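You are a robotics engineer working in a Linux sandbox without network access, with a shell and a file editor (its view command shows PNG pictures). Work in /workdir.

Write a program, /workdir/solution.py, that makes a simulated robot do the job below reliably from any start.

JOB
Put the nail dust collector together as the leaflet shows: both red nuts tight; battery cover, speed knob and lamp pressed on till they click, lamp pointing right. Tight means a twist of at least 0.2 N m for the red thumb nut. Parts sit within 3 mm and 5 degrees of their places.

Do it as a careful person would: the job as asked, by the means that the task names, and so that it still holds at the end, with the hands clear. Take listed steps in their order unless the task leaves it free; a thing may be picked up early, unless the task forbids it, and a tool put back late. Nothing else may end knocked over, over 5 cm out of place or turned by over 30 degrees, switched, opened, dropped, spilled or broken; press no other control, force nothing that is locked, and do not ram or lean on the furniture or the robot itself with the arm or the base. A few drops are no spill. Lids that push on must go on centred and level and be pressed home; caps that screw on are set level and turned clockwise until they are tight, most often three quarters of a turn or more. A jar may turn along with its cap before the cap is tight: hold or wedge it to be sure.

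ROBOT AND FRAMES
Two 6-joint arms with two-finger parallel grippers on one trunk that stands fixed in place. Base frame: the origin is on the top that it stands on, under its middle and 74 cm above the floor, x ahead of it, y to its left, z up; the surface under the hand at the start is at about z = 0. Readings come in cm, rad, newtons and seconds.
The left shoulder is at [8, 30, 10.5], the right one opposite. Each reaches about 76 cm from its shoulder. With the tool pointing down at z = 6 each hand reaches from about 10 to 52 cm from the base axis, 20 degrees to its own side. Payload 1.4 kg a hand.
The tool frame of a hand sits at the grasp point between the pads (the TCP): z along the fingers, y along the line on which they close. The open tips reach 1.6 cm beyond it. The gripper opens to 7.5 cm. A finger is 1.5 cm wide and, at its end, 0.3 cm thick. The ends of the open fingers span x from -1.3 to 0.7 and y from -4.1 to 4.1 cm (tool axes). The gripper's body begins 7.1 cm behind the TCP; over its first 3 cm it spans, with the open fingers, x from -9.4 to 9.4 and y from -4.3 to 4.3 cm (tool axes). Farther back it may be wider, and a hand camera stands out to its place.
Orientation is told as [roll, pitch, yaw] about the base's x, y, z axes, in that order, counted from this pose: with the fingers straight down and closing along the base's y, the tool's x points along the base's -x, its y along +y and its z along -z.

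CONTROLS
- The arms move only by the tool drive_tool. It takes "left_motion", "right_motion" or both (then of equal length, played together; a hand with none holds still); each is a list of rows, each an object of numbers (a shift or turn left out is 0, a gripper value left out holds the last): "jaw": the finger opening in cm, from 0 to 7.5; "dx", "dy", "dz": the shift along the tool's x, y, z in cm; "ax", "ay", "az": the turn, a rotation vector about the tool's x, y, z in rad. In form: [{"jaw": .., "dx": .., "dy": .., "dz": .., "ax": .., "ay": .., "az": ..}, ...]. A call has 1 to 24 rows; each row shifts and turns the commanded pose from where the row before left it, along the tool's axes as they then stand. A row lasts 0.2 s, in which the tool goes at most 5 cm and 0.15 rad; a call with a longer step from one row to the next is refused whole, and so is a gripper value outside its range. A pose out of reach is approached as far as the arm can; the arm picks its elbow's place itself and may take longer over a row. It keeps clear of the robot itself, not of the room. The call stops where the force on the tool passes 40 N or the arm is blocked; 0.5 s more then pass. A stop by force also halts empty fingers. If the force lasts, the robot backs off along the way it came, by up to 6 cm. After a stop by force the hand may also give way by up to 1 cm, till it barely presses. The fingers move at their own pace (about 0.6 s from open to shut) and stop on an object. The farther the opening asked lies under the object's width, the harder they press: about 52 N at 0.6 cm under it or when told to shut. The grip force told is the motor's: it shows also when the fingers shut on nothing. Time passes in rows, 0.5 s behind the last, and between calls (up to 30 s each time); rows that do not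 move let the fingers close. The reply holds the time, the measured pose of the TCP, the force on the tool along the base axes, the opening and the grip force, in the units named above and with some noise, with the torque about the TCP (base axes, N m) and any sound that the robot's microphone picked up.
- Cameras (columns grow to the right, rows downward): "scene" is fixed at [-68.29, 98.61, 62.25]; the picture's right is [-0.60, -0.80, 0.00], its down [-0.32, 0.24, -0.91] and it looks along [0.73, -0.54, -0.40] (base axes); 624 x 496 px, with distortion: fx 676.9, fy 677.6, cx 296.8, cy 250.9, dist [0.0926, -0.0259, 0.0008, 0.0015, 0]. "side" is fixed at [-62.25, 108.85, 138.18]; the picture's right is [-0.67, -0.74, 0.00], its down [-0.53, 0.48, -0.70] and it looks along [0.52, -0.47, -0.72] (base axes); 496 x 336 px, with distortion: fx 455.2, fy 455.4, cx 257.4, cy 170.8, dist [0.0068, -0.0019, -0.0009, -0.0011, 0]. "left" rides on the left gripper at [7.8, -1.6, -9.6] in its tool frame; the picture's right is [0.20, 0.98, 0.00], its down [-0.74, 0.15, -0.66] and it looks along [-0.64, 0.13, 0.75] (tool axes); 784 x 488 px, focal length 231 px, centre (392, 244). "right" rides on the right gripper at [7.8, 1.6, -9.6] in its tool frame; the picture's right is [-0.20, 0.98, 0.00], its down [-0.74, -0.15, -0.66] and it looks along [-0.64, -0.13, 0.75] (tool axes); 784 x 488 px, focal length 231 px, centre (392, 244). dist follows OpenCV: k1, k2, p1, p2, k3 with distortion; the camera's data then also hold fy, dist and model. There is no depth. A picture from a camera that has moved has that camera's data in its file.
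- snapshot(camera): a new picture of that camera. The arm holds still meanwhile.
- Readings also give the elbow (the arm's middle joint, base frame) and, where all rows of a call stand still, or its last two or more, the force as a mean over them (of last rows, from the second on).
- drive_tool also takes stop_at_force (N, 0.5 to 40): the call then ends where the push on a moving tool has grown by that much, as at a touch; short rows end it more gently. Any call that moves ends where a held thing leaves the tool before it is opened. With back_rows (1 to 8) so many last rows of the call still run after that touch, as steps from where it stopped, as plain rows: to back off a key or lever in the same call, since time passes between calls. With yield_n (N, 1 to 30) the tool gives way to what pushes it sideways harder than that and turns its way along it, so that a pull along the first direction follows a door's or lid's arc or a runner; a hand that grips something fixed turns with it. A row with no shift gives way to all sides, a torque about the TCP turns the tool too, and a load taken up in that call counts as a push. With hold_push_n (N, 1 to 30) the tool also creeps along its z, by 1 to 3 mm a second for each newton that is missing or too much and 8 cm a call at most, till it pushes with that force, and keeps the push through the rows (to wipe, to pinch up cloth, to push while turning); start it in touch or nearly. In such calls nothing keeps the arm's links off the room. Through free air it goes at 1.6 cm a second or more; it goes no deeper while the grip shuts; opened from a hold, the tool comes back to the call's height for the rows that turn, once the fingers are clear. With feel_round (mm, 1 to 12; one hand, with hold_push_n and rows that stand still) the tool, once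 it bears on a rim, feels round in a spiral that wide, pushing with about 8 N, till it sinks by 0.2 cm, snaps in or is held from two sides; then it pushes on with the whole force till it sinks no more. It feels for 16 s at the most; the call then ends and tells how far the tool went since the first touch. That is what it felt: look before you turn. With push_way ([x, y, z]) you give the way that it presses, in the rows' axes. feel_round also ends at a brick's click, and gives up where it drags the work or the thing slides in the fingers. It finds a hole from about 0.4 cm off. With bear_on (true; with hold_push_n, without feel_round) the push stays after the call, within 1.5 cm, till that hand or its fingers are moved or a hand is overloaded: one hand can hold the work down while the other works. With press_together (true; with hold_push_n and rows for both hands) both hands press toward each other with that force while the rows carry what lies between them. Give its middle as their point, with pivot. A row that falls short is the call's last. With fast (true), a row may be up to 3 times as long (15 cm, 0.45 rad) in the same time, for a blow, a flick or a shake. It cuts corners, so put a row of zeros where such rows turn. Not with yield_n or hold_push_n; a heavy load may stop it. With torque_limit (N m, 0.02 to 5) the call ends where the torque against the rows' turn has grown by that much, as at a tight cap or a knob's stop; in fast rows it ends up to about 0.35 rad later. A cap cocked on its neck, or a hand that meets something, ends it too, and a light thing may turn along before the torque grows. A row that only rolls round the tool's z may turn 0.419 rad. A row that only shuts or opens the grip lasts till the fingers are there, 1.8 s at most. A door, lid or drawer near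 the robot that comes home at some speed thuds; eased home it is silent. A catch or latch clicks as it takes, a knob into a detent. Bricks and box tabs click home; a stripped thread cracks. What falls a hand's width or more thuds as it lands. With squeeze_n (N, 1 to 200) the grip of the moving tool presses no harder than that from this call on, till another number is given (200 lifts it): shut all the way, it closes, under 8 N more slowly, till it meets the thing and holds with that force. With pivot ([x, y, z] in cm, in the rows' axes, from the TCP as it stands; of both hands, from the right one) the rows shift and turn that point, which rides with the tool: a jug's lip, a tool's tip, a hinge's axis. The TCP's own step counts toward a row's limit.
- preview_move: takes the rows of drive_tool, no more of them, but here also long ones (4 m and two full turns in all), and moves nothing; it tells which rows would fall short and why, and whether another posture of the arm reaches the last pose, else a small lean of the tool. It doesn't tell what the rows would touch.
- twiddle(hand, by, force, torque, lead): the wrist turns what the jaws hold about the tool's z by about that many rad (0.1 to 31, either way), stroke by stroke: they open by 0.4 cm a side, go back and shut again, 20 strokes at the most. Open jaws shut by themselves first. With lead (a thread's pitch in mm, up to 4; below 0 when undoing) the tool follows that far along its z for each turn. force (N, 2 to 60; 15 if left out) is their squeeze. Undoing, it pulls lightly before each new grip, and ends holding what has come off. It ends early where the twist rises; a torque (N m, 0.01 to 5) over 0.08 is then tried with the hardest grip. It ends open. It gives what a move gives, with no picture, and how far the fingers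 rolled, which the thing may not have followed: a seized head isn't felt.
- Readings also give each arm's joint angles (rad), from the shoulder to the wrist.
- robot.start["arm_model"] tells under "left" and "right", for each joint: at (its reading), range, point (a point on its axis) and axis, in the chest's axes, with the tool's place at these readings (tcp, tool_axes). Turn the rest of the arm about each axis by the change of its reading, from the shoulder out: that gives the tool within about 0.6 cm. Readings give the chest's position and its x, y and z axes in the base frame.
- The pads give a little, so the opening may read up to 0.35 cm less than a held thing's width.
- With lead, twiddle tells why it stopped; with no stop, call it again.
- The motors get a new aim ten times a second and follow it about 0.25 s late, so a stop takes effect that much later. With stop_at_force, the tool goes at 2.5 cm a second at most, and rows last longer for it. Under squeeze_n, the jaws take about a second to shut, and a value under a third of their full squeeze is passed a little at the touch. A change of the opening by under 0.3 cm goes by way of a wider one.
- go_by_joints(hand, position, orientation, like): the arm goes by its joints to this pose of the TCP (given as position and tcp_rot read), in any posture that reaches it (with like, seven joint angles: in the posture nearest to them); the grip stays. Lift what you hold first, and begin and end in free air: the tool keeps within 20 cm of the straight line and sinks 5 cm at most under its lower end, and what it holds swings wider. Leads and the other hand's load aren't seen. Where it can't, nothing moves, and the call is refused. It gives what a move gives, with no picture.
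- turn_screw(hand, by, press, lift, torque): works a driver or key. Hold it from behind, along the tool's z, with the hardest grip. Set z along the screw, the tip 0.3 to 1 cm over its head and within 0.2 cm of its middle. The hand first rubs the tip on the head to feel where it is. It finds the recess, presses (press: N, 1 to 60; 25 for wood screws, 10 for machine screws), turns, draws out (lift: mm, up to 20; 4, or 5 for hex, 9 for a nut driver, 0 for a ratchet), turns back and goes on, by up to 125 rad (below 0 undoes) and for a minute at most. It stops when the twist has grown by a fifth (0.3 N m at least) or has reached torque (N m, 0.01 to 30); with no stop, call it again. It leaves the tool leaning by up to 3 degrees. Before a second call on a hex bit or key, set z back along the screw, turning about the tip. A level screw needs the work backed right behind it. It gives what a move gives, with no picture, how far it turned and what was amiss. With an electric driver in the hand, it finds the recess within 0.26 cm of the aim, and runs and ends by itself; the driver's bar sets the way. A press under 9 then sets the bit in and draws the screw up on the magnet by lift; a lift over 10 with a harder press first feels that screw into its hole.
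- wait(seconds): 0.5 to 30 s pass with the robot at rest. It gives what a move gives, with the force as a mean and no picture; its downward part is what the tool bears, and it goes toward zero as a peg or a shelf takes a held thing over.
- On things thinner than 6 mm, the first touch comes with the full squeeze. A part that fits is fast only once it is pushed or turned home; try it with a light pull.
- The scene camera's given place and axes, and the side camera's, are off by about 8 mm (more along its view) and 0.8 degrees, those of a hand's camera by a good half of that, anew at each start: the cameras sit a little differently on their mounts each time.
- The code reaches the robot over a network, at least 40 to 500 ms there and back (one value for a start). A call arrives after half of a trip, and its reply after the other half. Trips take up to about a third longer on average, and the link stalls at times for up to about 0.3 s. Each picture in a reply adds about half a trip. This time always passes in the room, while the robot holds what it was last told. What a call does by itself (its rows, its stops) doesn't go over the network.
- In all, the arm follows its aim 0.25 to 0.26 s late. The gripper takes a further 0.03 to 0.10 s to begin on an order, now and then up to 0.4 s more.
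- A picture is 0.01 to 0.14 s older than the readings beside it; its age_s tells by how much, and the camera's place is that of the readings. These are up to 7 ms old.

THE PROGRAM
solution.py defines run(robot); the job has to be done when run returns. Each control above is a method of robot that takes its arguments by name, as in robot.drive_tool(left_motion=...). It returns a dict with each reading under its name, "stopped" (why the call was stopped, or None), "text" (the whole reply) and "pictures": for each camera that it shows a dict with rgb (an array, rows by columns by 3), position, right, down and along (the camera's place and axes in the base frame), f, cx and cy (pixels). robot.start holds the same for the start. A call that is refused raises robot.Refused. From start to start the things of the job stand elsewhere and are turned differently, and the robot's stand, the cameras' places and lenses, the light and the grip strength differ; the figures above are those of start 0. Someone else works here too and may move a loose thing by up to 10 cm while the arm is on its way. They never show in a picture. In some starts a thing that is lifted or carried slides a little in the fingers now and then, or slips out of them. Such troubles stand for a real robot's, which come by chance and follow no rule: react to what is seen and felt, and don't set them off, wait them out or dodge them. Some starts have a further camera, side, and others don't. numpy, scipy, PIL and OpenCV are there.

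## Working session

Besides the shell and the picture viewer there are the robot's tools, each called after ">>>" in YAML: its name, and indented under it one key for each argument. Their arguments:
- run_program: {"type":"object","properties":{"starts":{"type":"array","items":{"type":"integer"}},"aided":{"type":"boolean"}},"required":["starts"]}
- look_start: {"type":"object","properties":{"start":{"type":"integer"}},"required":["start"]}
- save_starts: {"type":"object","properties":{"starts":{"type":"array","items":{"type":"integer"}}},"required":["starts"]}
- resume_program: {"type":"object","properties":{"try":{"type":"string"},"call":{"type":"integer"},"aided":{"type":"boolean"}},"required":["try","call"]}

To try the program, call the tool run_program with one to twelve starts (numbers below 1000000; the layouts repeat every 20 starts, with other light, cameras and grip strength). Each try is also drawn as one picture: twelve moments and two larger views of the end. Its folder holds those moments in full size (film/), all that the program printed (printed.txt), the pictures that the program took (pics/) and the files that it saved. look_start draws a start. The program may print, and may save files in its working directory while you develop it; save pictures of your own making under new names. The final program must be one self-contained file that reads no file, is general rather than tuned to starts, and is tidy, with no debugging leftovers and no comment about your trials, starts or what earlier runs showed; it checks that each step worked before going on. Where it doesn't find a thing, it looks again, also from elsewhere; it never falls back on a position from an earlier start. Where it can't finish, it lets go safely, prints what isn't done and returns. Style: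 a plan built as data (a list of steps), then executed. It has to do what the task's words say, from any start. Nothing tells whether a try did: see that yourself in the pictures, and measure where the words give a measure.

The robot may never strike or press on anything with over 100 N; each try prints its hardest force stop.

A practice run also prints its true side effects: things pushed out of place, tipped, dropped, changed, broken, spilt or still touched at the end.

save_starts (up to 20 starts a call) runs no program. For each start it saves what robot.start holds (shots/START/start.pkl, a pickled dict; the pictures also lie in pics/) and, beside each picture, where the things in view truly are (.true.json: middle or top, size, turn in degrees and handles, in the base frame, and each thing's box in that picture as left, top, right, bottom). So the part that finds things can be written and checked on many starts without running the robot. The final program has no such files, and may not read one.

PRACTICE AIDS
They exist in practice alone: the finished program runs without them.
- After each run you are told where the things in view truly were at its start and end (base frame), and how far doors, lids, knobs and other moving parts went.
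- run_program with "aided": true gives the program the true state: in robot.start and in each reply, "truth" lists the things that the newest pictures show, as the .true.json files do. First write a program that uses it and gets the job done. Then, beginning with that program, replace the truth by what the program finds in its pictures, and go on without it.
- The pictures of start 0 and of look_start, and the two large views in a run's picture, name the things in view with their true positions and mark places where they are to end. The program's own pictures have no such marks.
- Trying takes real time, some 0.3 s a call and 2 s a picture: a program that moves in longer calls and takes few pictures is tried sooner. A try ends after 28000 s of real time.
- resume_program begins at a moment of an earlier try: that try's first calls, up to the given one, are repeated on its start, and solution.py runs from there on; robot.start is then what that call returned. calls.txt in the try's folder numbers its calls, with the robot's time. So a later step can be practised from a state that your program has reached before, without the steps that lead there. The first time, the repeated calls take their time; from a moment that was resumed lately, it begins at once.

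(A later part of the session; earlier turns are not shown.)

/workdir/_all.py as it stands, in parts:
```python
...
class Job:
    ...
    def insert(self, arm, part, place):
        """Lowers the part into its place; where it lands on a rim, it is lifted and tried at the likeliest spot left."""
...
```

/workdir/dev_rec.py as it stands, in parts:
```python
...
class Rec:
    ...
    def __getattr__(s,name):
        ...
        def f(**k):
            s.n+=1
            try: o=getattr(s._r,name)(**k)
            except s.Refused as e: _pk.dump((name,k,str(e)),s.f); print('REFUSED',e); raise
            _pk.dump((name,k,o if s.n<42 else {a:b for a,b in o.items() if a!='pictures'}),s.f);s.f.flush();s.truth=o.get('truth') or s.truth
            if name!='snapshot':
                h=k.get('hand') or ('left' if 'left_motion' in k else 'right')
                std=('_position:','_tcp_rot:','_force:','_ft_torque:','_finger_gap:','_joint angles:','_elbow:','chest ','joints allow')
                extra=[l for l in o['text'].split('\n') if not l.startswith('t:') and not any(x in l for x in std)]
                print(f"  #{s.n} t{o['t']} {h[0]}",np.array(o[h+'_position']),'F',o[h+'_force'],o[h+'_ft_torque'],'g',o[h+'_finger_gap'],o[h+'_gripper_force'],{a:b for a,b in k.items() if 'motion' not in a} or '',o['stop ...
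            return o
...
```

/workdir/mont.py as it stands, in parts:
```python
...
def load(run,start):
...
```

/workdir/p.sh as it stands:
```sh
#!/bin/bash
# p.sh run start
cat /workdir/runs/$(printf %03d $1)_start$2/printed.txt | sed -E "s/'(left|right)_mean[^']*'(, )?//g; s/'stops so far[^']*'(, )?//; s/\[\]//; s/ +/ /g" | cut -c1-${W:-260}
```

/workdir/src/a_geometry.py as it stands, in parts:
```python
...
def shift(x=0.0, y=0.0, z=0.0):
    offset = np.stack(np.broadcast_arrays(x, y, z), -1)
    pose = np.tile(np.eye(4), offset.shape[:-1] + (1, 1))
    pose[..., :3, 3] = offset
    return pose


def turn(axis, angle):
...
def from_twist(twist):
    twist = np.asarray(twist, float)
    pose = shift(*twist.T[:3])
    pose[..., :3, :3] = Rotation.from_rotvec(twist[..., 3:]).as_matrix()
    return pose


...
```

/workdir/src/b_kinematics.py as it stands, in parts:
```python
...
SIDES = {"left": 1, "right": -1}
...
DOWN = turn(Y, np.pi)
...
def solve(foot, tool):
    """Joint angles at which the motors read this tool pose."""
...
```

```bash
cd /workdir && W=220 bash p.sh 28 44 | grep -n -B12 -A3 "Traceback" | head -40; python - <<'E'
import pickle,sys
sys.path.insert(0,'.')
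exec(open('src/a_geometry.py').read()+open('src/b_kinematics.py').read())
f=open('runs/028_start44/log.pkl','rb');st=pickle.load(f)
np.set_printoptions(precision=3,suppress=True,linewidth=200)
for n in range(1,80):
    name,k,o=pickle.load(f)
    if n>=70 and name!='snapshot':
        r,p,y=o['left_tcp_rot'];P=shift(*o['left_position'])@turn(Z,y)@turn(Y,p)@turn(X,r)@DOWN
        print(n,len(k.get('left_motion',[])),solve(shift(6,30,10.5),P),o['left_joint angles'])
E
```

```text
71- #71 t133.3 l [ 33.35 21.33 4.98] F [-1.7, 0.4, 0.3] [-0.02, -0.11, 0.0] g 3.47 50.4 ['head pan, tilt: [0.147, 1.056]']
72- #72 t134.6 l [ 33.36 21.33 4.98] F [0.3, 0.4, 1.2] [0.04, -0.01, -0.01] g 4.45 0.1 ['head pan, tilt: [0.147, 1.056]']
73- #73 t136.2 l [ 33.06 21.34 6.93] F [-0.7, 0.4, -1.2] [0.02, -0.03, -0.01] g 4.45 0.1 ['head pan, tilt: [0.147, 1.056]']
74- look #74 nudge [-0.06 0.04 -0.06 -0.01 -0.06 -0.04] housing 0.80/0.77/1755| filter 0.89/0.36/532| grille 0.94/0.24/145| fan 0.73/0.84/1198| rest 0.73/0.62/735
75- > fan JUDGE [ 0.00 -0.01 0.02 0.13 -0.01 -0.10] 0.03 True T[ 0.03 -0.03] z0.00 yaw0 tilt0
76-=== STEP 2 place first nut cpu 65
77-STATE s2 call 74
78- > first nut PICK left 21 0 2.52 T[ 2.83 -37.71] z-3.30 yaw-70 tilt0
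79- #75 t142.7 l [36.30 -9.10 9.38] F [-4.9, 6.9, -3.5] [-0.01, -0.02, 0.02] g 4.45 0.1 ['head pan, tilt: [0.147, 1.056]']
80- #76 t143.8 l [36.45 -9.24 9.46] F [-0.9, 2.5, -0.4] [0.02, -0.02, 0.0] g 4.35 0.1 ['head pan, tilt: [0.147, 1.056]']
81-
numpy/linalg/_linalg.py:2431: RuntimeWarning: invalid value encountered in det
82- r = _umath_linalg.det(a, signature=signature)
83:Traceback (most recent call last):
84- File "solution.py", line 1842, in dev_steps
85- try: ok=perform(job,PLAN[k])
86- ~~~~~~~^^^^^^^^^^^^^
--
146- #83 t153.9 r [ 34.05 -18.84 13.07] F [0.2, -1.9, 2.4] [0.13, 0.06, -0.01] g 4.28 0.0 ['right hand out of reach, approached as far as the arm can: row 3 (row 3: the arm would meet the other arm; short by 0.4 cm and 0.0 r
147- look #84 nudge [ 0.03 -0.11 0.05 -0.00 0.11 0.21] housing 0.89/0.62/959| cover 0.92/0.92/305| battery 0.91/0.93/304| rest 0.97/0.56/723| knob 0.79/0.80/110| nut 0.85/0.89/207
148- #85 t155.6 r [ 34.01 -18.85 12.92] F [0.8, -2.4, 1.8] [0.22, 0.03, -0.01] g 4.28 0.1 ['right hand out of reach, approached as far as the arm can: row 1 (row 1: the arm would meet the other arm; short by 1.6 cm and 0.017
149- #86 t156.5 r [ 34.00 -18.85 12.92] F [0.2, -2.1, 3.3] [0.23, 0.03, -0.04] g 4.28 0.0 ['right hand out of reach, approached as far as the arm can: row 1 (row 1: the arm would meet the other arm; short by 1.6 cm and 0.017
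150- #87 t157.5 r [ 34.00 -18.85 12.91] F [0.7, -1.4, 2.5] [0.23, 0.06, -0.03] g 4.28 0.1 ['right hand out of reach, approached as far as the arm can: row 1 (row 1: the arm would meet the other arm; short by 1.5 cm and 0.017
151- #88 t158.4 r [ 34.00 -18.85 12.91] F [0.8, -2.3, 4.0] [0.27, 0.08, -0.02] g 4.28 0.1 ['right hand out of reach, approached as far as the arm can: row 1 (row 1: the arm would meet the other arm; short by 1.6 cm and 0.017
152- #89 t159.7 r [ 33.91 -18.70 12.66] F [0.0, -1.0, 1.9] [0.12, -0.04, 0.01] g 0.0 38.4 {'squeeze_n': 200} ['head pan, tilt: [0.147, 1.056]']
153- #90 t161.2 r [ 33.69 -19.00 14.52] F [-0.7, 0.4, -2.2] [0.0, 0.04, -0.04] g 0.0 37.9 ['head pan, tilt: [0.147, 1.056]']
154-tighten first nut: the first nut is not where it should be
155- #91 t162.7 r [ 33.69 -19.00 14.53] F [-1.5, -0.8, -1.5] [0.03, -0.02, 0.0] g 0.88 0.0 ['head pan, tilt: [0.147, 1.056]']
156- #92 t168.1 r [ 18.39 -49.70 24.63] F [-0.2, 1.0, -2.1] [-0.03, -0.01, 0.01] g 0.88 0.1 ['head pan, tilt: [0.147, 1.056]']
157- #93 t172.7 l [ 2.92 13.01 20.24] F [0.4, -0.9, 2.2] [0.02, 0.04, 0.01] g 4.35 0.1 ['head pan, tilt: [0.147, 1.056]']
158:Traceback (most recent call last):
159- File "solution.py", line 1842, in dev_steps
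160- try: ok=perform(job,PLAN[k])
161- ~~~~~~~^^^^^^^^^^^^^
70 1 [-0.264  0.308  1.782  1.109 -0.015 -0.335] [0.264, 0.307, 0.0, 1.784, 1.108, 1.587, 0.335]
71 1 [-0.265  0.305  1.784  1.11  -0.015 -0.335] [0.265, 0.305, 0.0, 1.784, 1.11, 1.587, 0.335]
72 1 [-0.265  0.306  1.783  1.11  -0.015 -0.335] [0.265, 0.305, 0.0, 1.784, 1.11, 1.587, 0.335]
73 4 [-0.268  0.29   1.727  1.196 -0.016 -0.337] [0.267, 0.291, 0.0, 1.726, 1.196, 1.587, 0.337]
75 16 [-0.906  0.985  0.477  1.427  0.    -0.06 ] [0.906, 0.983, 0.0, 0.482, 1.424, 1.571, 0.061]
76 1 [-0.905    nan    nan    nan  0.001 -0.058] [0.906, 1.004, 0.0, 0.436, 1.443, 1.569, 0.058]
78 0 [-0.905    nan    nan    nan  0.001 -0.057] [0.906, 1.004, 0.0, 0.435, 1.445, 1.571, 0.058]
79 0 [-0.905    nan    nan    nan  0.001 -0.057] [0.906, 1.005, 0.0, 0.435, 1.447, 1.571, 0.058]
```

```bash
cd /workdir && cat ed.py && sed -i "s/s\/\\\\\[\\\\\]\/\/;/s\/'head pan[^']*'(, )?\/\/; s\/\\\\[\\\\]\/\/;/" p.sh && cat p.sh && W=330 bash p.sh 28 43 | awk '/STEP 7/,/STEP 8/' | cut -c1-330 | head -60
```

```text
def sub(f,a,b):
    import glob
    f=glob.glob(f'/workdir/src/{f}_*.py')[0] if len(f)==1 else f
    s=open(f).read();assert s.count(a)==1,(f,a,s.count(a));open(f,'w').write(s.replace(a,b))
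def cut(f,a,b,new):
    import glob
    f=glob.glob(f'/workdir/src/{f}_*.py')[0] if len(f)==1 else f
    s=open(f).read();i=s.index(a);j=s.index(b,i+1) if b else len(s);open(f,'w').write(s[:i]+new+s[j:])
#!/bin/bash
# p.sh run start
cat /workdir/runs/$(printf %03d $1)_start$2/printed.txt | sed -E "s/'(left|right)_mean[^']*'(, )?//g; s/'stops so far[^']*'(, )?//; s/'head pan[^']*'(, )?//; s/\[\]//; s/ +/ /g" | cut -c1-${W:-260}
=== STEP 7 place grille cpu 102
STATE s7 call 421
 > grille PICK left 0 0 0.86 T[-20.72 -46.69] z-7.93 yaw-41 tilt0
 #422 t793.8 l [ 52.54 37.83 14.75] F [-7.3, -2.2, -5.5] [0.15, -0.49, -0.03] g 5.81 0.0 
 #423 t795.9 l [ 56.89 55.17 16.97] F [-2.3, -2.5, -5.5] [0.56, -0.94, -0.03] g 5.81 0.1 
 #424 t797.3 l [ 56.83 55.20 16.66] F [-5.8, -2.5, -6.9] [0.57, -0.97, -0.05] g 2.72 0.0 
 look #425 nudge [ 0.00 0.05 0.08 0.17 0.16 -0.07] grille 0.94/0.82/747[ 0.09 -0.61 0.00 0.00 -0.00 -0.10]
 #426 t799.0 l [ 52.57 54.99 13.55] F [3.2, 1.5, -0.7] [0.45, -0.76, -0.02] g 2.72 0.0 ['left hand out of reach, approached as far as the arm can: row 4 (row 4: joint 4 at its end (1 is at the shoulder); short by 0.9 cm and 0.052 rad)']
 look #427 nudge [ 0.00 -0.06 -0.10 -0.02 -0.13 0.03] grille 0.65/0.81/751[ 0.29 1.76 -0.00 -0.00 0.00 0.05]
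 #428 t802.4 l [ 42.41 50.21 2.48] F [3.4, 1.1, 0.3] [0.0, 0.03, -0.02] g 2.72 0.1 
 look #429 nudge [-0.00 0.03 0.02 0.01 -0.14 -0.03] grille 0.86/0.77/956[-0.16 -1.16 0.00 0.00 0.01 -0.08]
 #430 t804.2 l [ 46.94 53.61 3.17] F [3.4, 0.8, 0.5] [0.04, 0.01, 0.04] g 2.7 0.1 
 #431 t805.0 l [ 47.81 54.11 3.18] F [-6.3, -5.1, -0.9] [0.07, -0.01, -0.02] g 2.7 0.1 
 #432 t805.8 l [ 48.09 54.31 3.01] F [-5.0, -4.1, 1.1] [-0.03, -0.01, -0.06] g 2.7 0.1 
 #433 t806.6 l [ 48.03 54.44 3.05] F [-1.9, -2.3, 2.2] [0.06, 0.02, -0.01] g 2.7 0.1 
 #434 t807.6 l [ 48.30 54.63 3.05] F [-0.9, -1.1, 0.8] [-0.08, 0.06, -0.04] g 0.0 44.0 {'squeeze_n': 200} 
 #435 t809.1 l [ 48.32 54.46 4.14] F [0.1, -0.2, 0.0] [-0.02, -0.02, 0.02] g 0.0 43.8 
place grille: the grille is not where it should be
 #436 t810.1 l [ 48.34 54.50 4.23] F [-1.0, 0.3, 0.4] [0.01, -0.01, 0.01] g 1.01 0.0 
 #437 t817.5 l [ 48.64 45.52 25.86] F [1.0, 1.3, 2.0] [0.02, -0.49, -0.04] g 1.01 0.2 
 #438 t820.2 l [ 45.66 42.12 25.28] F [6.5, -0.5, 4.6] [0.03, 0.02, 0.02] g 1.01 0.0 
 look #439 nudge [-0.01 -0.03 0.02 0.10 0.21 -0.11] housing 0.91/0.50/408| filter 0.80/0.59/472[ 0.02 0.05 0.01 -0.04 0.01 -0.06]| grille 0.91/0.67/667[-0.54 -2.10 -0.73 -0.43 -0.00 0.17]
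 #440 t824.5 l [ 31.62 39.41 20.33] F [4.8, 1.1, 3.1] [0.05, 0.04, 0.02] g 1.01 0.0 
 look #441 nudge [-0.03 0.02 -0.01 -0.02 -0.09 0.09] housing 0.94/0.50/224| grille 0.90/0.44/349[ 0.03 -0.03 -0.26 -0.06 0.29 0.03]
 #442 t826.6 l [ 34.69 53.72 20.59] F [-1.2, -0.9, -1.6] [0.01, -0.02, -0.04] g 1.01 0.0 
 look #443 nudge [ 0.04 -0.08 0.00 0.18 0.01 0.16] grille 0.87/0.53/632[ 0.06 -0.04 -0.04 0.15 -0.01 0.07]
 #444 t830.8 l [ 36.63 58.15 25.72] F [1.2, 2.2, 2.3] [-0.01, 0.02, -0.05] g 1.01 0.0 
 look #445 nudge [ 0.04 0.08 0.08 0.04 0.04 0.19] housing 0.99/0.50/67| grille 0.90/0.72/626[ 0.08 -0.09 -0.10 -0.03 -0.05 -0.02]
 > grille FOUND [ 0.53 0.53 0.53 0.53] [ 50.63 52.92 0.00] T[-22.32 -48.21] z-7.93 yaw-41 tilt0
 > grille JUDGE [-22.53 -47.82 -7.92 0.04 0.01 -41.79] -7.88 False T[-22.32 -48.21] z-7.93 yaw-41 tilt0
 > grille PICK left 0 0 0.86 T[-22.32 -48.21] z-7.93 yaw-41 tilt0
 #446 t836.7 l [ 51.12 60.35 14.86] F [-0.2, -0.4, -3.2] [0.57, -0.73, -0.03] g 1.01 0.1 
 #447 t839.0 l [ 51.21 60.44 14.33] F [-2.9, -2.5, -1.3] [0.08, -0.07, -0.01] g 2.7 0.0 ["left hand out of reach, approached as far as the arm can: row 1 (row 1: the arm can't take that pose from this posture; short by 0.0 cm and 0.157 rad)", ]
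 look #448 nudge [-0.05 0.17 -0.03 -0.25 -0.05 -0.12] grille 0.88/0.83/855
 #449 t841.6 l [ 47.68 53.80 4.05] F [1.2, 2.0, 0.4] [-0.02, 0.02, -0.02] g 2.7 0.0 
 look #450 nudge [-0.03 -0.04 0.00 0.12 -0.06 -0.05] grille 0.90/0.76/788
 #451 t843.8 l [ 50.01 54.99 3.65] F [-8.6, -6.4, -0.1] [0.0, -0.03, 0.02] g 2.68 0.1 
 look #452 nudge [-0.01 0.04 -0.03 -0.23 -0.04 -0.00] grille 0.88/0.75/750[-0.31 -1.64 -0.00 -0.00 0.00 0.57]
 #453 t845.7 l [ 51.78 56.24 2.88] F [-10.7, -6.7, -2.1] [-0.02, -0.07, -0.04] g 2.68 0.1 
 #454 t846.6 l [ 51.71 56.37 2.75] F [-2.9, -0.8, 1.8] [-0.02, 0.03, -0.1] g 2.7 0.0 
 #455 t847.4 l [ 51.66 56.52 2.79] F [-6.6, -5.1, -1.2] [-0.01, 0.02, -0.02] g 2.7 0.0 
 #456 t848.4 l [ 51.78 56.63 2.80] F [3.4, 1.9, 2.3] [-0.02, 0.12, -0.01] g 0.0 44.4 {'squeeze_n': 200} 
 #457 t849.8 l [ 52.84 57.10 4.85] F [-12.1, -7.7, -2.6] [0.13, -0.25, 0.0] g 0.0 44.5 
place grille: the grille is not where it should be
 #458 t852.1 l [ 53.20 57.32 4.93] F [0.4, -0.7, 0.0] [0.03, 0.01, 0.0] g 1.01 0.0 ["left hand out of reach, approached as far as the arm can: row 1 (row 1: the arm can't take that pose from this posture; short by 0.0 cm and 0.07 rad)", ]
 #459 t860.3 l [ 45.16 45.19 17.54] F [0.1, 0.7, -1.2] [-0.06, -0.06, 0.04] g 1.01 0.0 
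 #460 t863.3 l [ 44.66 41.18 25.28] F [2.5, -0.1, 1.5] [-0.08, 0.04, -0.03] g 1.01 0.1 
 look #461 nudge [ 0.01 0.03 -0.02 0.03 0.18 -0.17] housing 0.92/0.50/414| filter 0.80/0.60/469| grille 0.82/0.55/644[-0.14 -0.38 -0.73 4.60 -1.53 -0.14]
 #462 t867.7 l [ 40.92 42.34 20.72] F [5.5, 0.9, 2.5] [0.04, 0.09, -0.03] g 1.01 0.0 
 look #463 nudge [-0.10 -0.01 -0.05 -0.04 -0.17 0.22] grille 0.83/0.43/498[ 0.10 -0.05 -0.35 -0.45 0.59 -0.02]
 #464 t871.4 l [ 39.04 54.52 25.98] F [-5.4, -0.8, -3.6] [-0.01, -0.05, 0.0] g 1.01 0.0 
 look #465 nudge [-0.12 -0.03 -0.02 -0.07 -0.12 -0.14] housing 0.93/0.50/353| grille 0.94/0.68/353[ 0.09 -0.23 -0.26 -0.05 0.04 -0.13]
 #466 t875.5 l [ 34.43 53.61 20.29] F [2.0, 1.0, 1.8] [0.02, 0.03, 0.01] g 1.01 0.0 
 look #467 nudge [-0.04 -0.04 -0.05 0.17 0.05 0.08] grille 0.87/0.58/554[ 0.04 -0.07 -0.14 -0.38 0.05 0.04]
 > grille FOUND [ 0.52 0.52 0.52 0.52] [ 52.45 56.63 0.42] T[-25.44 -50.83] z-7.93 yaw-41 tilt0
 > grille JUDGE [-25.53 -50.26 -7.79 -0.08 0.00 -41.57] -7.74 False T[-25.44 -50.83] z-7.93 yaw-41 tilt0
 > grille PICK left 21 0 3.9 T[-25.44 -50.83] z-7.93 yaw-41 tilt0
 #468 t880.4 l [ 48.97 57.04 13.89] F [-7.0, -4.2, -3.7] [0.02, -0.01, 0.0] g 1.01 0.0 
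 #469 t881.6 l [ 49.16 57.16 14.16] F [-3.7, -1.8, -1.4] [0.02, -0.04, -0.02] g 5.65 0.1 
 look #470 nudge [ 0.28 0.06 0.05 -0.01 0.15 -0.03] grille 0.92/0.46/1047[-0.04 -0.07 -0.01 0.16 -0.19 0.02]
```

```bash
cd /workdir && cat > jr.py <<'E'
import pickle,sys
exec(open('src/a_geometry.py').read()+open('src/b_kinematics.py').read())
run,st_,a,b=map(int,sys.argv[1:5])
f=open(f'runs/{run:03d}_start{st_}/log.pkl','rb');st=pickle.load(f)
np.set_printoptions(precision=3,suppress=True,linewidth=200)
def rd(o,h):
    r,p,y=o[h+'_tcp_rot'];return shift(*o[h+'_position'])@turn(Z,y)@turn(Y,p)@turn(X,r)@DOWN
prev=st
for n in range(1,b+1):
    name,k,o=pickle.load(f)
    if name=='snapshot' or isinstance(o,str): continue
    if n>=a:
        h='left' if 'left_motion' in k else 'right';foot=shift(6,30*SIDES[h],10.5)
        P=rd(prev,h)
        for row in k[h+'_motion']:
            P=P@from_twist([row.get(x,0) for x in ("dx", "dy", "dz", "ax", "ay", "az")])
            if len(sys.argv)>5: print('      ',solve(foot,P),P[:3,3])
        print(n,len(k[h+'_motion']),'cmd',solve(foot,P),'sol',solve(foot,rd(o,h)),o[h+'_joint angles'])
    prev=o
E
python jr.py 28 43 420 432
```

```text
420 4 cmd [-1.018  0.16   1.691  1.188  0.021  0.608] sol [-1.017  0.159  1.701  1.181  0.018  0.605] [1.016, 0.159, 0.0, 1.702, 1.182, 1.552, -0.606]
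422 24 cmd [ 0.254  0.675  0.846  1.489 -0.021 -1.263] sol [ 0.251  0.687  0.818  1.404 -0.011 -1.255] [-0.251, 0.688, 0.0, 0.819, 1.403, 1.583, 1.257]
423 7 cmd [ 0.529    nan    nan    nan  0.006 -1.684] sol [ 0.53   0.87   0.506  1.283 -0.023 -1.67 ] [-0.529, 0.873, 0.0, 0.503, 1.286, 1.593, 1.67]
424 1 cmd [ 0.53   0.87   0.506  1.283 -0.023 -1.67 ] sol [ 0.53   0.869  0.519  1.279 -0.024 -1.674] [-0.531, 0.876, 0.0, 0.504, 1.286, 1.595, 1.674]
426 10 cmd [ 0.601  0.792  1.013  1.239 -0.028 -1.76 ] sol [ 0.566  0.822  0.664  1.367 -0.029 -1.711] [-0.565, 0.826, 0.0, 0.658, 1.37, 1.6, 1.712]
428 12 cmd [ 0.594  0.723  1.235  1.103 -0.03  -1.748] sol [ 0.597  0.656  1.347  1.229 -0.036 -1.751] [-0.597, 0.656, 0.0, 1.347, 1.229, 1.606, 1.751]
430 4 cmd [ 0.605  0.75   1.169  1.149 -0.021 -1.756] sol [ 0.607  0.744  1.174  1.168 -0.022 -1.755] [-0.606, 0.747, 0.0, 1.169, 1.171, 1.593, 1.756]
431 1 cmd [ 0.608  0.766  1.152  1.139 -0.022 -1.755] sol [ 0.606  0.752  1.165  1.134 -0.02  -1.754] [-0.606, 0.752, 0.0, 1.166, 1.133, 1.59, 1.754]
432 1 cmd [ 0.608  0.767  1.15   1.132 -0.02  -1.755] sol [ 0.606  0.768  1.144  1.138 -0.02  -1.753] [-0.606, 0.768, 0.0, 1.145, 1.136, 1.59, 1.752]
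```

```bash
cd /workdir && cat lk.py | head -30; ls runs/028_start43 runs/028_start43/film | head -60; python lk.py 28 43 425,427,429 1 0 0 784 488
```

```text
# usage: lk.py run start n[,n...] [zoom] [crop x0 y0 x1 y1]
from dev import *
def looks(run,start):
    f=open(f'/workdir/runs/{int(run):03d}_start{start}/looks.pkl','rb');L=[]
    while True:
        try:L.append(pickle.load(f))
        except EOFError: return L
def stream(run,start):
    f=open(f'/workdir/runs/{int(run):03d}_start{start}/log.pkl','rb');L=[]
    while True:
        try:L.append(pickle.load(f))
        except EOFError: return L
SH={p.name:p.shape for p in make_parts()};SH['housing']=housing_shape();SH['leaflet']=leaflet_shape()
def render(l,k=1,overlay=True,gamma=.75):
    im=cv2.imdecode(l['jpg'],1);im=(255*(im/255.)**gamma).astype(np.uint8)
    im=cv2.resize(im,None,fx=k,fy=k,interpolation=cv2.INTER_CUBIC);f=l.get('f',230.6)
    if overlay:
      for n,P in l['poses'].items():
        sh=SH[n];T=inv(l['camera'])@P;p=apply(T,sh.points[sh.facing(inv(T)[:3,3])]);p=p[p[:,2]>1]
        for m,Q in l['poses'].items():
            if m!=n and len(p):
                into=inv(Q)@l['camera'];p=p[~SH[m].hides(into[:3,3],apply(into,p))]
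        for u in p[:,:2]/p[:,2:]*f+[391.5,243.5]:
            if abs(u).max()<2000: cv2.circle(im,(int((u[0]+.5)*k),int((u[1]+.5)*k)),int(k>2),(0,255,0) if n not in l['held'] else (0,255,255),-1)
    return im[::-1,::-1].copy()
if __name__=='__main__':
    L={l['n']:l for l in looks(sys.argv[1],sys.argv[2])};ns=[int(x) for x in sys.argv[3].split(',')]
    k=float(sys.argv[4]) if len(sys.argv)>4 else 1;ims=[render(L[abs(n)],k,n>0) for n in ns]
    if len(sys.argv)>5:
        x0,y0,x1,y1=[int(float(x)*k) for x in sys.argv[5:9]];ims=[i[y0:y1,x0:x1] for i in ims]
runs/028_start43:
calls.txt
end.pkl
film
film.png
log.pkl
looks.pkl
pics
printed.txt
s0.pkl
s1.pkl
s10.pkl
s11.pkl
s12.pkl
s13.pkl
s14.pkl
s2.pkl
s3.pkl
s4.pkl
s5.pkl
s6.pkl
s7.pkl
s8.pkl
s9.pkl
solution.py

runs/028_start43/film:
00_0s.png
01_37s.png
02_109s.png
03_163s.png
04_233s.png
05_327s.png
06_411s.png
07_562s.png
08_781s.png
09_971s.png
10_1134s.png
11_1262s.png
```

View /workdir/v/a.png

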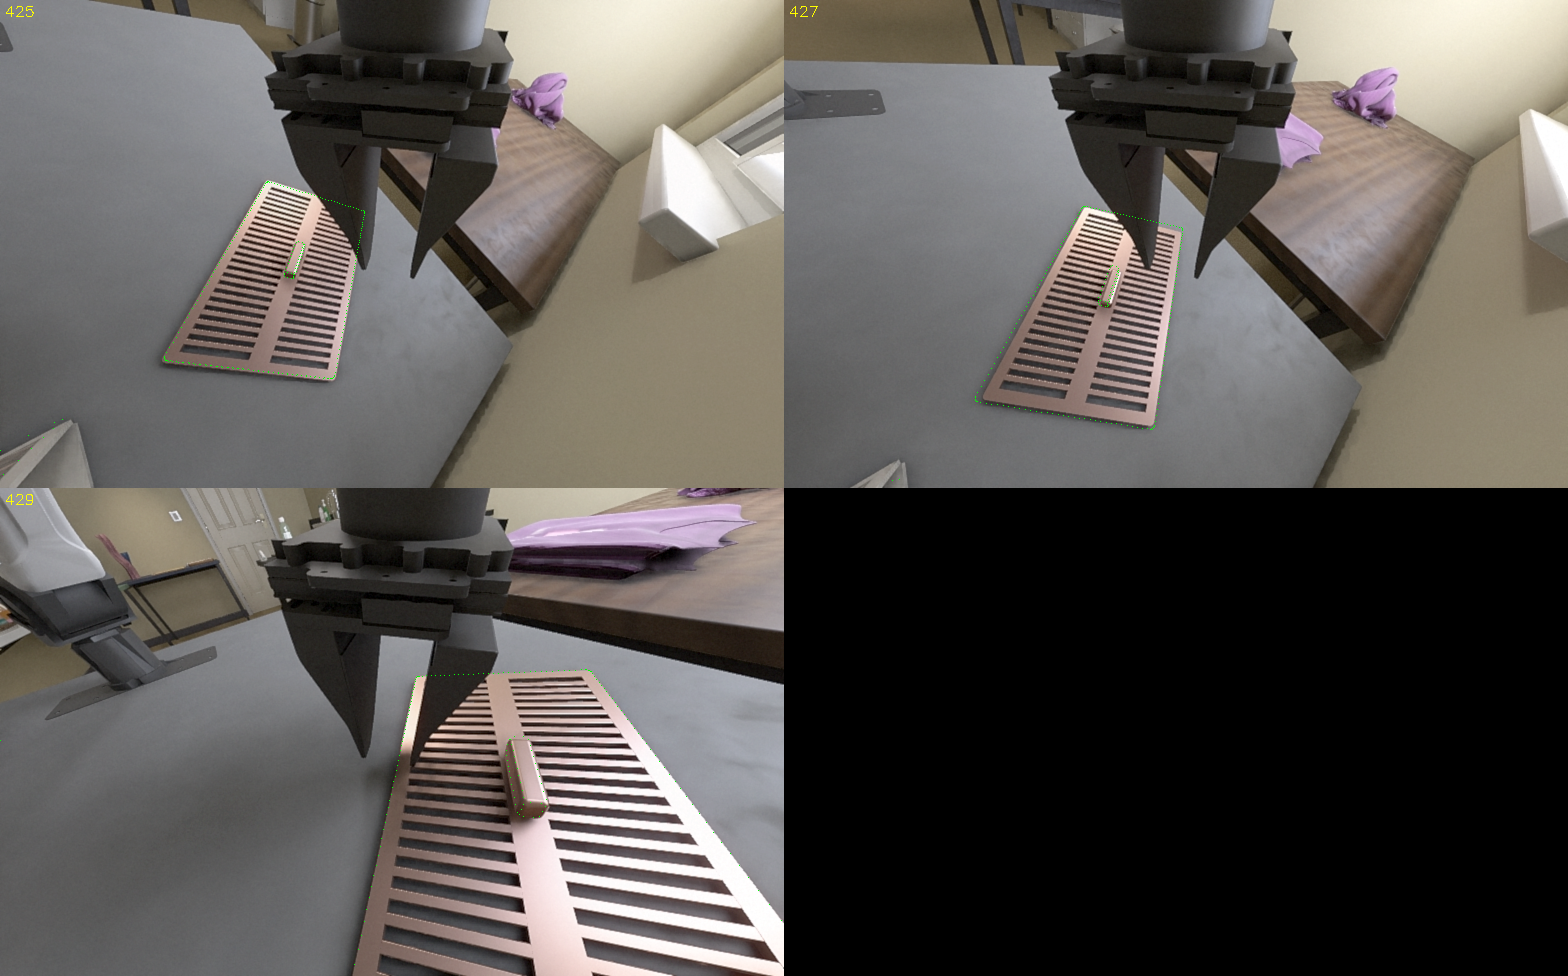

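```bash
cd /workdir; python jr.py 28 43 422 426 v; python jr.py 28 43 446 449 v | tail -32; grep -E "^(42[2-6]|44[67])\b" runs/028_start43/calls.txt | cut -c1-200
```

```text
       [-1.015  0.16   1.624  1.258  0.018  0.601] [23.797  5.497 12.933]
       [-0.962  0.192  1.466  1.384  0.016  0.523] [25.049  6.037 15.928]
       [-0.907  0.215  1.427  1.402  0.014  0.442] [26.321  6.675 16.226]
       [-0.852  0.235  1.405  1.403  0.012  0.36 ] [27.609  7.358 16.125]
       [-0.796  0.256  1.383  1.405  0.011  0.277] [28.894  8.089 16.015]
       [-0.74   0.277  1.361  1.406  0.009  0.195] [30.179  8.871 15.897]
       [-0.684  0.298  1.339  1.408  0.007  0.113] [31.465  9.71  15.77 ]
       [-0.629  0.318  1.317  1.41   0.005  0.031] [32.752 10.61  15.635]
       [-0.573  0.339  1.295  1.411  0.003 -0.051] [34.039 11.578 15.49 ]
       [-0.517  0.36   1.273  1.413  0.002 -0.133] [35.324 12.62  15.338]
       [-0.461  0.381  1.251  1.414 -0.    -0.215] [36.605 13.741 15.177]
       [-0.405  0.401  1.229  1.416 -0.002 -0.297] [37.877 14.95  15.008]
       [-0.35   0.422  1.207  1.417 -0.004 -0.379] [39.134 16.252 14.83 ]
       [-0.294  0.443  1.185  1.419 -0.005 -0.461] [40.37  17.654 14.644]
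       [-0.238  0.464  1.163  1.421 -0.007 -0.543] [41.575 19.16  14.45 ]
       [-0.182  0.484  1.14   1.422 -0.009 -0.625] [42.742 20.775 14.249]
       [-0.126  0.505  1.118  1.424 -0.01  -0.707] [43.858 22.502 14.039]
       [-0.075  0.533  1.057  1.45  -0.012 -0.782] [45.034 24.17  14.514]
       [-0.027  0.565  0.969  1.492 -0.013 -0.853] [46.21  25.839 15.439]
       [ 0.029  0.587  0.945  1.491 -0.015 -0.935] [47.202 27.921 15.214]
       [ 0.085  0.609  0.92   1.491 -0.016 -1.017] [48.097 30.126 14.984]
       [ 0.141  0.631  0.896  1.49  -0.018 -1.099] [48.88  32.453 14.749]
       [ 0.198  0.653  0.871  1.49  -0.02  -1.181] [49.539 34.896 14.51 ]
       [ 0.254  0.675  0.846  1.489 -0.021 -1.263] [50.057 37.449 14.267]
422 24 cmd [ 0.254  0.675  0.846  1.489 -0.021 -1.263] sol [ 0.251  0.687  0.818  1.404 -0.011 -1.255] [-0.251, 0.688, 0.0, 0.819, 1.403, 1.583, 1.257]
       [ 0.306  0.715  0.783  1.408 -0.008 -1.339] [52.955 40.484 14.587]
       [ 0.336  0.76   0.656  1.405 -0.005 -1.386] [54.865 42.598 16.246]
       [ 0.381  0.799  0.574  1.406 -0.002 -1.454] [55.722 45.227 16.946]
       [ 0.436  0.835  0.523  1.412  0.001 -1.54 ] [55.783 48.299 16.845]
       [ 0.49   0.874  0.464  1.419  0.004 -1.625] [55.673 51.465 16.749]
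       [ 0.518    nan    nan    nan  0.006 -1.667] [55.557 53.083 16.707]
       [ 0.529    nan    nan    nan  0.006 -1.684] [55.495 53.735 16.69 ]
423 7 cmd [ 0.529    nan    nan    nan  0.006 -1.684] sol [ 0.53   0.87   0.506  1.283 -0.023 -1.67 ] [-0.529, 0.873, 0.0, 0.503, 1.286, 1.593, 1.67]
       [ 0.53   0.87   0.506  1.283 -0.023 -1.67 ] [56.89 55.17 16.97]
424 1 cmd [ 0.53   0.87   0.506  1.283 -0.023 -1.67 ] sol [ 0.53   0.869  0.519  1.279 -0.024 -1.674] [-0.531, 0.876, 0.0, 0.504, 1.286, 1.595, 1.674]
       [ 0.539  0.86   0.578  1.275 -0.024 -1.685] [56.063 55.342 15.131]
       [ 0.552  0.879  0.572  1.334 -0.025 -1.701] [54.803 55.445 13.834]
       [ 0.562  0.885  0.574  1.379 -0.026 -1.713] [53.726 55.421 13.066]
       [ 0.573  0.906  0.526  1.464 -0.026 -1.727] [52.439 55.3   12.869]
       [ 0.582  0.871  0.63   1.443 -0.027 -1.738] [51.298 55.138 11.656]
       [ 0.592  0.832  0.763  1.406 -0.027 -1.75 ] [49.92  54.877  9.902]
       [ 0.599  0.804  0.897  1.333 -0.027 -1.758] [49.056 54.689  7.683]
       [ 0.6    0.794  0.974  1.275 -0.028 -1.76 ] [48.791 54.621  6.151]
       [ 0.6    0.792  1.002  1.249 -0.028 -1.76 ] [48.785 54.62   5.519]
       [ 0.601  0.792  1.013  1.239 -0.028 -1.76 ] [48.778 54.617  5.266]
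426 10 cmd [ 0.601  0.792  1.013  1.239 -0.028 -1.76 ] sol [ 0.566  0.822  0.664  1.367 -0.029 -1.711] [-0.565, 0.826, 0.0, 0.658, 1.37, 1.6, 1.712]
       [ 1.005  0.36   1.109  1.365  0.475 -1.519] [37.693 58.397 24.375]
       [ 0.943  0.445  1.062  1.36   0.398 -1.555] [39.794 58.684 21.634]
       [ 0.883  0.528  1.017  1.355  0.323 -1.59 ] [41.84  58.709 18.838]
       [ 0.823  0.609  0.972  1.349  0.248 -1.624] [43.811 58.488 15.997]
       [ 0.781  0.68   0.885  1.388  0.196 -1.649] [45.179 58.199 14.785]
       [ 0.748  0.744  0.776  1.444  0.156 -1.667] [46.266 57.972 14.463]
       [ 0.732  0.804  0.632  1.5    0.136 -1.676] [47.353 58.32  15.343]
       [ 0.705  0.841  0.608  1.504  0.102 -1.692] [48.14  57.94  14.041]
       [ 0.694  0.856  0.6    1.504  0.088 -1.699] [48.456 57.754 13.452]
446 9 cmd [ 0.694  0.856  0.6    1.504  0.088 -1.699] sol [ 0.701  0.855  0.592  1.346  0.096 -1.696] [-0.702, 0.857, 0.0, 0.588, 1.349, 1.475, 1.696]
       [ 0.701  0.855  0.592  1.346  0.096 -1.696] [51.12 60.35 14.86]
447 1 cmd [ 0.701  0.855  0.592  1.346  0.096 -1.696] sol [ 0.703  0.865  0.594  1.34   0.099 -1.695] [-0.703, 0.866, 0.0, 0.593, 1.34, 1.471, 1.695]
       [ 0.688  0.877  0.621  1.338  0.081 -1.703] [51.294 59.889 12.798]
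       [ 0.675  0.939  0.495  1.433  0.065 -1.71 ] [51.343 59.381 12.721]
       [ 0.653  0.957  0.515  1.45   0.037 -1.722] [51.267 58.411 10.921]
       [ 0.625  0.957  0.618  1.42   0.    -1.738] [50.998 57.079  7.958]
       [ 0.607  0.956  0.692  1.389 -0.021 -1.747] [50.742 56.254  5.895]
       [ 0.607  0.947  0.743  1.347 -0.021 -1.747] [50.751 56.262  5.038]
       [ 0.607  0.943  0.769  1.326 -0.021 -1.747] [50.741 56.256  4.607]
       [ 0.607  0.941  0.779  1.318 -0.021 -1.747] [50.735 56.252  4.434]
449 8 cmd [ 0.607  0.941  0.779  1.318 -0.021 -1.747] sol [ 0.604  0.727  1.175  1.141 -0.016 -1.752] [-0.602, 0.726, 0.0, 1.176, 1.141, 1.588, 1.754]
422 793.8 s drive_tool
423 795.9 s drive_tool
424 797.3 s drive_tool
425 797.4 s snapshot
426 799.0 s drive_tool
446 836.7 s drive_tool
447 839.0 s drive_tool
```

```bash
cd /workdir && cat > jr2.py <<'E'
import pickle,sys,glob
exec(open('src/a_geometry.py').read()+open('src/b_kinematics.py').read().replace('< 0.98','< 1'))
np.set_printoptions(precision=2,suppress=True,linewidth=200)
def rd(o,h):
    r,p,y=o[h+'_tcp_rot'];return shift(*o[h+'_position'])@turn(Z,y)@turn(Y,p)@turn(X,r)@DOWN
for d in sorted(glob.glob(f'runs/{int(sys.argv[1]):03d}_start*')):
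    f=open(d+'/log.pkl','rb');prev=pickle.load(f);n=0;mx={'left':[], 'right':[]};c=0
    while True:
        try: name,k,o=pickle.load(f)
        except EOFError: break
        n+=1
        if name=='snapshot' or isinstance(o,str): continue
        for h in SIDES:
            if h+'_motion' not in k: continue
            foot=shift(6,30*SIDES[h],10.5);P=rd(prev,h)
            for row in k[h+'_motion']: P=P@from_twist([row.get(x,0) for x in ("dx", "dy", "dz", "ax", "ay", "az")])
            a,b=solve(foot,P),solve(foot,rd(o,h));mx[h].append(b)
            if abs(a-b)[:5].max()>.05 and c<6: c+=1;print(d[-2:],n,h[0],'cmd',a,'got',b,o[h+'_force'],o[h+'_ft_torque'],o[h+'_finger_gap'],'REACH' if 'out of reach' in o['text'] else '',o['stopped'] or '')
        prev=o
    for h in SIDES:
        m=np.array(mx[h]);print('   ',d[-2:],h,'maxpitch',m[np.nanargmax(m[:,3])], 'with spin>1.2', m[abs(m[:,5])>1.2][np.nanargmax(m[abs(m[:,5])>1.2][:,3])])
E
python jr2.py 28
```

```text
40 407 l cmd [ 0.18  0.07  1.43  1.49  0.   -1.14] got [ 0.83  0.2   1.47  1.46 -0.02  0.2 ] [2.8, 3.2, 2.0] [-0.02, -0.03, 0.04] 0.0  stopped in row 7 (left hand): the held thing left the tool; the commanded pose is now the measured one
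    40 left maxpitch [ 0.18  0.08  1.42  1.5  -0.   -1.12] with spin>1.2 [-0.36 -0.38  2.04  1.48 -0.01  1.36]
    40 right maxpitch [1.09 0.59 0.68 1.49 0.04 0.26] with spin>1.2 [ 0.72 -0.08  1.73  1.49  0.32  1.5 ]
41 470 l cmd [ 0.04  0.32  1.2   1.49 -0.02  0.16] got [-1.06  0.46  1.14  1.49  0.    0.28] [-2.6, -3.0, 1.3] [0.14, -0.19, -0.03] 0.0  stopped in row 7 (left hand): the held thing left the tool; the commanded pose is now the measured one
41 508 l cmd [-0.82  0.98  0.47  1.45 -0.2  -0.54] got [-0.81  1.03  0.37  1.5  -0.19 -0.55] [-4.0, 4.8, -1.1] [-0.06, 0.02, -0.01] 4.49  
41 511 r cmd [ 0.72  0.33  1.43  0.97 -0.   -0.01] got [ 0.27  0.21  1.48  1.05 -0.    0.  ] [-1.8, -1.0, -1.1] [-0.02, -0.01, -0.02] 4.49 REACH 
41 514 r cmd [ 0.75  0.37  1.69  0.69 -0.01  0.01] got [ 0.27  0.21  1.48  1.05 -0.01  0.  ] [-1.4, 0.1, -0.2] [-0.01, 0.02, 0.01] 4.49 REACH 
41 516 r cmd [ 0.75  0.4   1.72  0.61 -0.    0.  ] got [ 0.27  0.21  1.48  1.05 -0.01  0.  ] [-1.1, -0.3, -0.6] [0.01, 0.0, 0.0] 4.49 REACH 
41 518 r cmd [ 0.74  0.39  1.71  0.62 -0.01 -0.  ] got [ 0.27  0.21  1.48  1.05 -0.01  0.  ] [-0.7, 0.3, -0.7] [-0.01, -0.01, -0.01] 4.49 REACH 
    41 left maxpitch [-0.22  0.25  1.29  1.51  0.    1.12] with spin>1.2 [-1.19  0.68  0.84  1.5   0.01  1.56]
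    41 right maxpitch [ 1.11 -0.2   1.71  1.49 -0.    0.  ] with spin>1.2 [ 1.28 -0.25  1.54  1.46 -0.56  1.56]
42 467 r cmd [-0.44  0.79  0.73  1.37 -0.1   1.51] got [-0.43  0.81  0.68  1.4  -0.09  1.51] [6.1, -1.1, 2.5] [0.0, 0.09, -0.02] 3.54  
    42 left maxpitch [-1.    0.69  0.51  1.51 -0.11 -0.5 ] with spin>1.2 [ 0.65 -0.26  1.56  1.45 -0.55  1.57]
    42 right maxpitch [ 1.17  0.2   1.29  1.5   0.01 -0.01] with spin>1.2 [ 0.76  0.32  1.14  1.49  0.1  -1.21]
43 397 l cmd [-0.46 -0.82  1.6   1.03 -1.22  0.14] got [-0.58 -0.8   1.58  1.16 -1.33  0.02] [-0.1, 0.4, -0.7] [0.01, 0.09, -0.05] 4.91  
43 422 l cmd [ 0.25  0.67  0.85  1.49 -0.02 -1.26] got [ 0.25  0.69  0.82  1.4  -0.01 -1.26] [-7.3, -2.2, -5.5] [0.15, -0.49, -0.03] 5.81  
43 423 l cmd [ 0.53  0.91  0.42  1.43  0.01 -1.68] got [ 0.53  0.87  0.51  1.28 -0.02 -1.67] [-2.3, -2.5, -5.5] [0.56, -0.94, -0.03] 5.81  
43 426 l cmd [ 0.6   0.79  1.01  1.24 -0.03 -1.76] got [ 0.57  0.82  0.66  1.37 -0.03 -1.71] [3.2, 1.5, -0.7] [0.45, -0.76, -0.02] 2.72 REACH 
43 428 l cmd [ 0.59  0.72  1.24  1.1  -0.03 -1.75] got [ 0.6   0.66  1.35  1.23 -0.04 -1.75] [3.4, 1.1, 0.3] [0.0, 0.03, -0.02] 2.72  
43 437 l cmd [ 0.15  0.55  0.73  1.47 -0.4   0.67] got [ 0.15  0.56  0.68  1.41 -0.4   0.66] [1.0, 1.3, 2.0] [0.02, -0.49, -0.04] 1.01  
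    43 left maxpitch [ 1.11 -0.2   1.7   1.49 -0.01  0.01] with spin>1.2 [-0.65 -0.25  1.55  1.45 -0.55  1.57]
    43 right maxpitch [ 1.29  0.62  0.71  1.52 -0.03 -0.09] with spin>1.2 [ 1.18  0.67  0.82  1.51 -0.01 -1.63]
44 76 l cmd [-0.91  0.98  0.48  1.43  0.   -0.06] got [-0.91  1.01  0.42  1.45  0.   -0.06] [-0.9, 2.5, -0.4] [0.02, -0.02, 0.0] 4.35  
44 78 r cmd [ 0.38 -0.2   2.02  0.83 -0.02 -0.06] got [ 0.33 -0.2   1.98  0.86 -0.01 -0.05] [3.2, -0.9, 2.5] [0.1, 0.16, -0.03] 7.48 REACH 
44 81 r cmd [ 0.46 -0.16  2.31  0.49 -0.01 -0.05] got [ 0.37 -0.19  1.93  0.9  -0.01 -0.05] [-0.7, -1.2, -0.6] [0.02, -0.05, -0.01] 4.28 REACH 
44 83 r cmd [ 0.45 -0.14  2.38  0.39 -0.01 -0.05] got [ 0.38 -0.21  2.03  0.78 -0.01 -0.04] [0.2, -1.9, 2.4] [0.13, 0.06, -0.01] 4.28 REACH 
44 85 r cmd [ 0.45 -0.14  2.37  0.39 -0.01 -0.05] got [ 0.38 -0.21  2.04  0.78 -0.01 -0.04] [0.8, -2.4, 1.8] [0.22, 0.03, -0.01] 4.28 REACH 
44 86 r cmd [ 0.45 -0.14  2.37  0.39 -0.01 -0.05] got [ 0.38 -0.21  2.04  0.78 -0.01 -0.04] [0.2, -2.1, 3.3] [0.23, 0.03, -0.04] 4.28 REACH 
    44 left maxpitch [-1.4   0.58  0.99  1.51  0.01  1.67] with spin>1.2 [-1.4   0.58  0.99  1.51  0.01  1.67]
    44 right maxpitch [-0.62 -0.28  2.07  1.51  0.08  0.41] with spin>1.2 [-0.65 -0.26  1.56  1.45 -0.55  1.57]
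45 502 l cmd [-0.86  0.87  0.47  1.48 -0.08 -0.61] got [-0.86  0.9   0.41  1.52 -0.08 -0.61] [5.0, -5.4, 1.5] [0.06, 0.06, -0.04] 4.52  
45 505 r cmd [ 0.59  0.66  0.87  1.41 -0.33 -0.88] got [ 0.3   0.51  1.07  1.31 -0.25 -0.76] [-6.3, -7.5, -3.3] [0.43, 0.15, -0.01] 3.32 REACH 
    45 left maxpitch [-0.86  0.9   0.41  1.52 -0.08 -0.61] with spin>1.2 [-1.1   0.92  0.57  1.48 -0.   -1.39]
    45 right maxpitch [ 1.09 -0.2   1.69  1.49 -0.01  0.  ] with spin>1.2 [ 0.64 -0.26  1.55  1.45 -0.56  1.56]
46 201 r cmd [ 0.59  0.54  1.13  1.1  -0.08 -0.11] got [ 0.36  0.45  1.18  1.12 -0.03 -0.1 ] [-2.5, -8.7, -2.0] [0.43, 0.17, 0.02] 7.45 REACH 
46 204 l cmd [ 0.89 -0.16  1.52  1.38  0.02  0.1 ] got [ 0.87 -0.14  1.45  1.45 -0.01  0.12] [2.9, 1.5, 2.9] [-0.01, 0.08, -0.06] 4.32  
    46 left maxpitch [-0.95  0.85  0.62  1.5   0.06  1.66] with spin>1.2 [-0.95  0.85  0.62  1.5   0.06  1.66]
    46 right maxpitch [ 1.11 -0.2   1.7   1.48 -0.    0.01] with spin>1.2 [ 0.64 -0.26  1.55  1.46 -0.56  1.56]
47 264 l cmd [-0.88  0.97  0.51  1.16  0.01  0.11] got [-0.87  0.98  0.45  1.2   0.01  0.11] [-2.2, 3.3, -0.1] [-0.03, 0.0, 0.01] 3.38  
47 410 l cmd [ 0.15  0.14  1.22  1.49 -0.01 -0.25] got [ 1.6  -0.3   2.13  1.3  -0.04 -1.  ] [0.6, 1.5, 1.1] [-0.03, -0.01, -0.01] 0.0  stopped in row 6 (left hand): the held thing left the tool; the commanded pose is now the measured one
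47 428 l cmd [ 1.67 -0.32  2.45  1.03 -0.04 -0.9 ] got [ 1.67 -0.35  2.35  1.16 -0.04 -0.91] [0.7, 0.0, -0.8] [-0.04, 0.01, -0.03] 6.69 REACH 
47 430 l cmd [ 1.67 -0.32  2.44  1.04 -0.04 -0.91] got [ 1.67 -0.35  2.35  1.16 -0.04 -0.91] [0.5, -1.1, 0.9] [-0.02, 0.01, -0.04] 6.69 REACH 
47 431 l cmd [ 1.67 -0.32  2.44  1.04 -0.04 -0.91] got [ 1.67 -0.35  2.35  1.16 -0.04 -0.91] [0.6, 0.0, 0.7] [-0.02, -0.01, -0.02] 6.69 REACH 
47 432 l cmd [ 1.67 -0.32  2.44  1.04 -0.04 -0.91] got [ 1.67 -0.35  2.35  1.16 -0.04 -0.91] [0.1, -0.4, 0.3] [0.01, 0.01, -0.03] 6.69 REACH 
    47 left maxpitch [ 0.56 -0.35  1.64  1.51 -0.47  1.08] with spin>1.2 [ 0.76  0.94  0.5   1.5   0.08 -1.74]
    47 right maxpitch [-0.06  1.01  0.4   1.5  -0.37  1.65] with spin>1.2 [-0.06  1.01  0.4   1.5  -0.37  1.65]
    48 left maxpitch [-1.19  0.85  0.54  1.51  0.03  0.  ] with spin>1.2 [ 0.2   0.15  1.29  1.5   0.   -1.33]
    48 right maxpitch [ 0.51  0.82  0.66  1.51 -0.02 -0.02] with spin>1.2 [-1.3  -0.27  1.57  1.44 -0.55  1.56]
49 69 l cmd [-0.41  0.94  0.47  1.54  0.02 -1.38] got [-0.41  0.9   0.54  1.5   0.01 -1.38] [7.6, -3.8, 2.0] [0.01, 0.08, -0.03] 7.5  
    49 left maxpitch [-0.41  0.91  0.53  1.51  0.01 -1.38] with spin>1.2 [-0.41  0.91  0.53  1.51  0.01 -1.38]
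    49 right maxpitch [ 1.28  0.79  0.54  1.51  0.4  -1.67] with spin>1.2 [ 1.28  0.79  0.54  1.51  0.4  -1.67]
51 212 l cmd [-0.94  0.47  1.48  1.1   0.01  1.93] got [-0.93  0.69  1.13  1.19  0.05  0.63] [-2.6, 2.5, 0.4] [-0.02, 0.05, -0.06] 0.0  stopped in row 16 (left hand): the held thing left the tool; the commanded pose is now the measured one
51 349 l cmd [-0.77  0.73  0.53  1.47  0.11  0.42] got [-0.77  0.76  0.47  1.43  0.1   0.42] [-5.1, 5.7, -6.8] [-0.35, -0.33, 0.02] 1.07  
    51 left maxpitch [ 1.1  -0.2   1.71  1.48 -0.01 -0.  ] with spin>1.2 [ 1.29 -0.26  1.55  1.45 -0.55  1.56]
    51 right maxpitch [ 0.64  0.74  0.66  1.5  -0.04  0.81] with spin>1.2 [-1.3  -0.26  1.57  1.44 -0.54  1.57]
52 443 r cmd [ 0.56  0.6   1.25  1.3  -0.21  1.85] got [ 0.56  0.57  1.24  1.28 -0.27  1.84] [-0.5, 0.0, 5.0] [-0.43, 0.22, 0.03] 4.38  
    52 left maxpitch [-0.15  0.98  0.42  1.51  0.15  1.36] with spin>1.2 [-0.15  0.98  0.42  1.51  0.15  1.36]
    52 right maxpitch [0.87 0.42 1.15 1.5  0.01 0.57] with spin>1.2 [ 0.45  0.68  0.69  1.47 -0.26  1.75]
```

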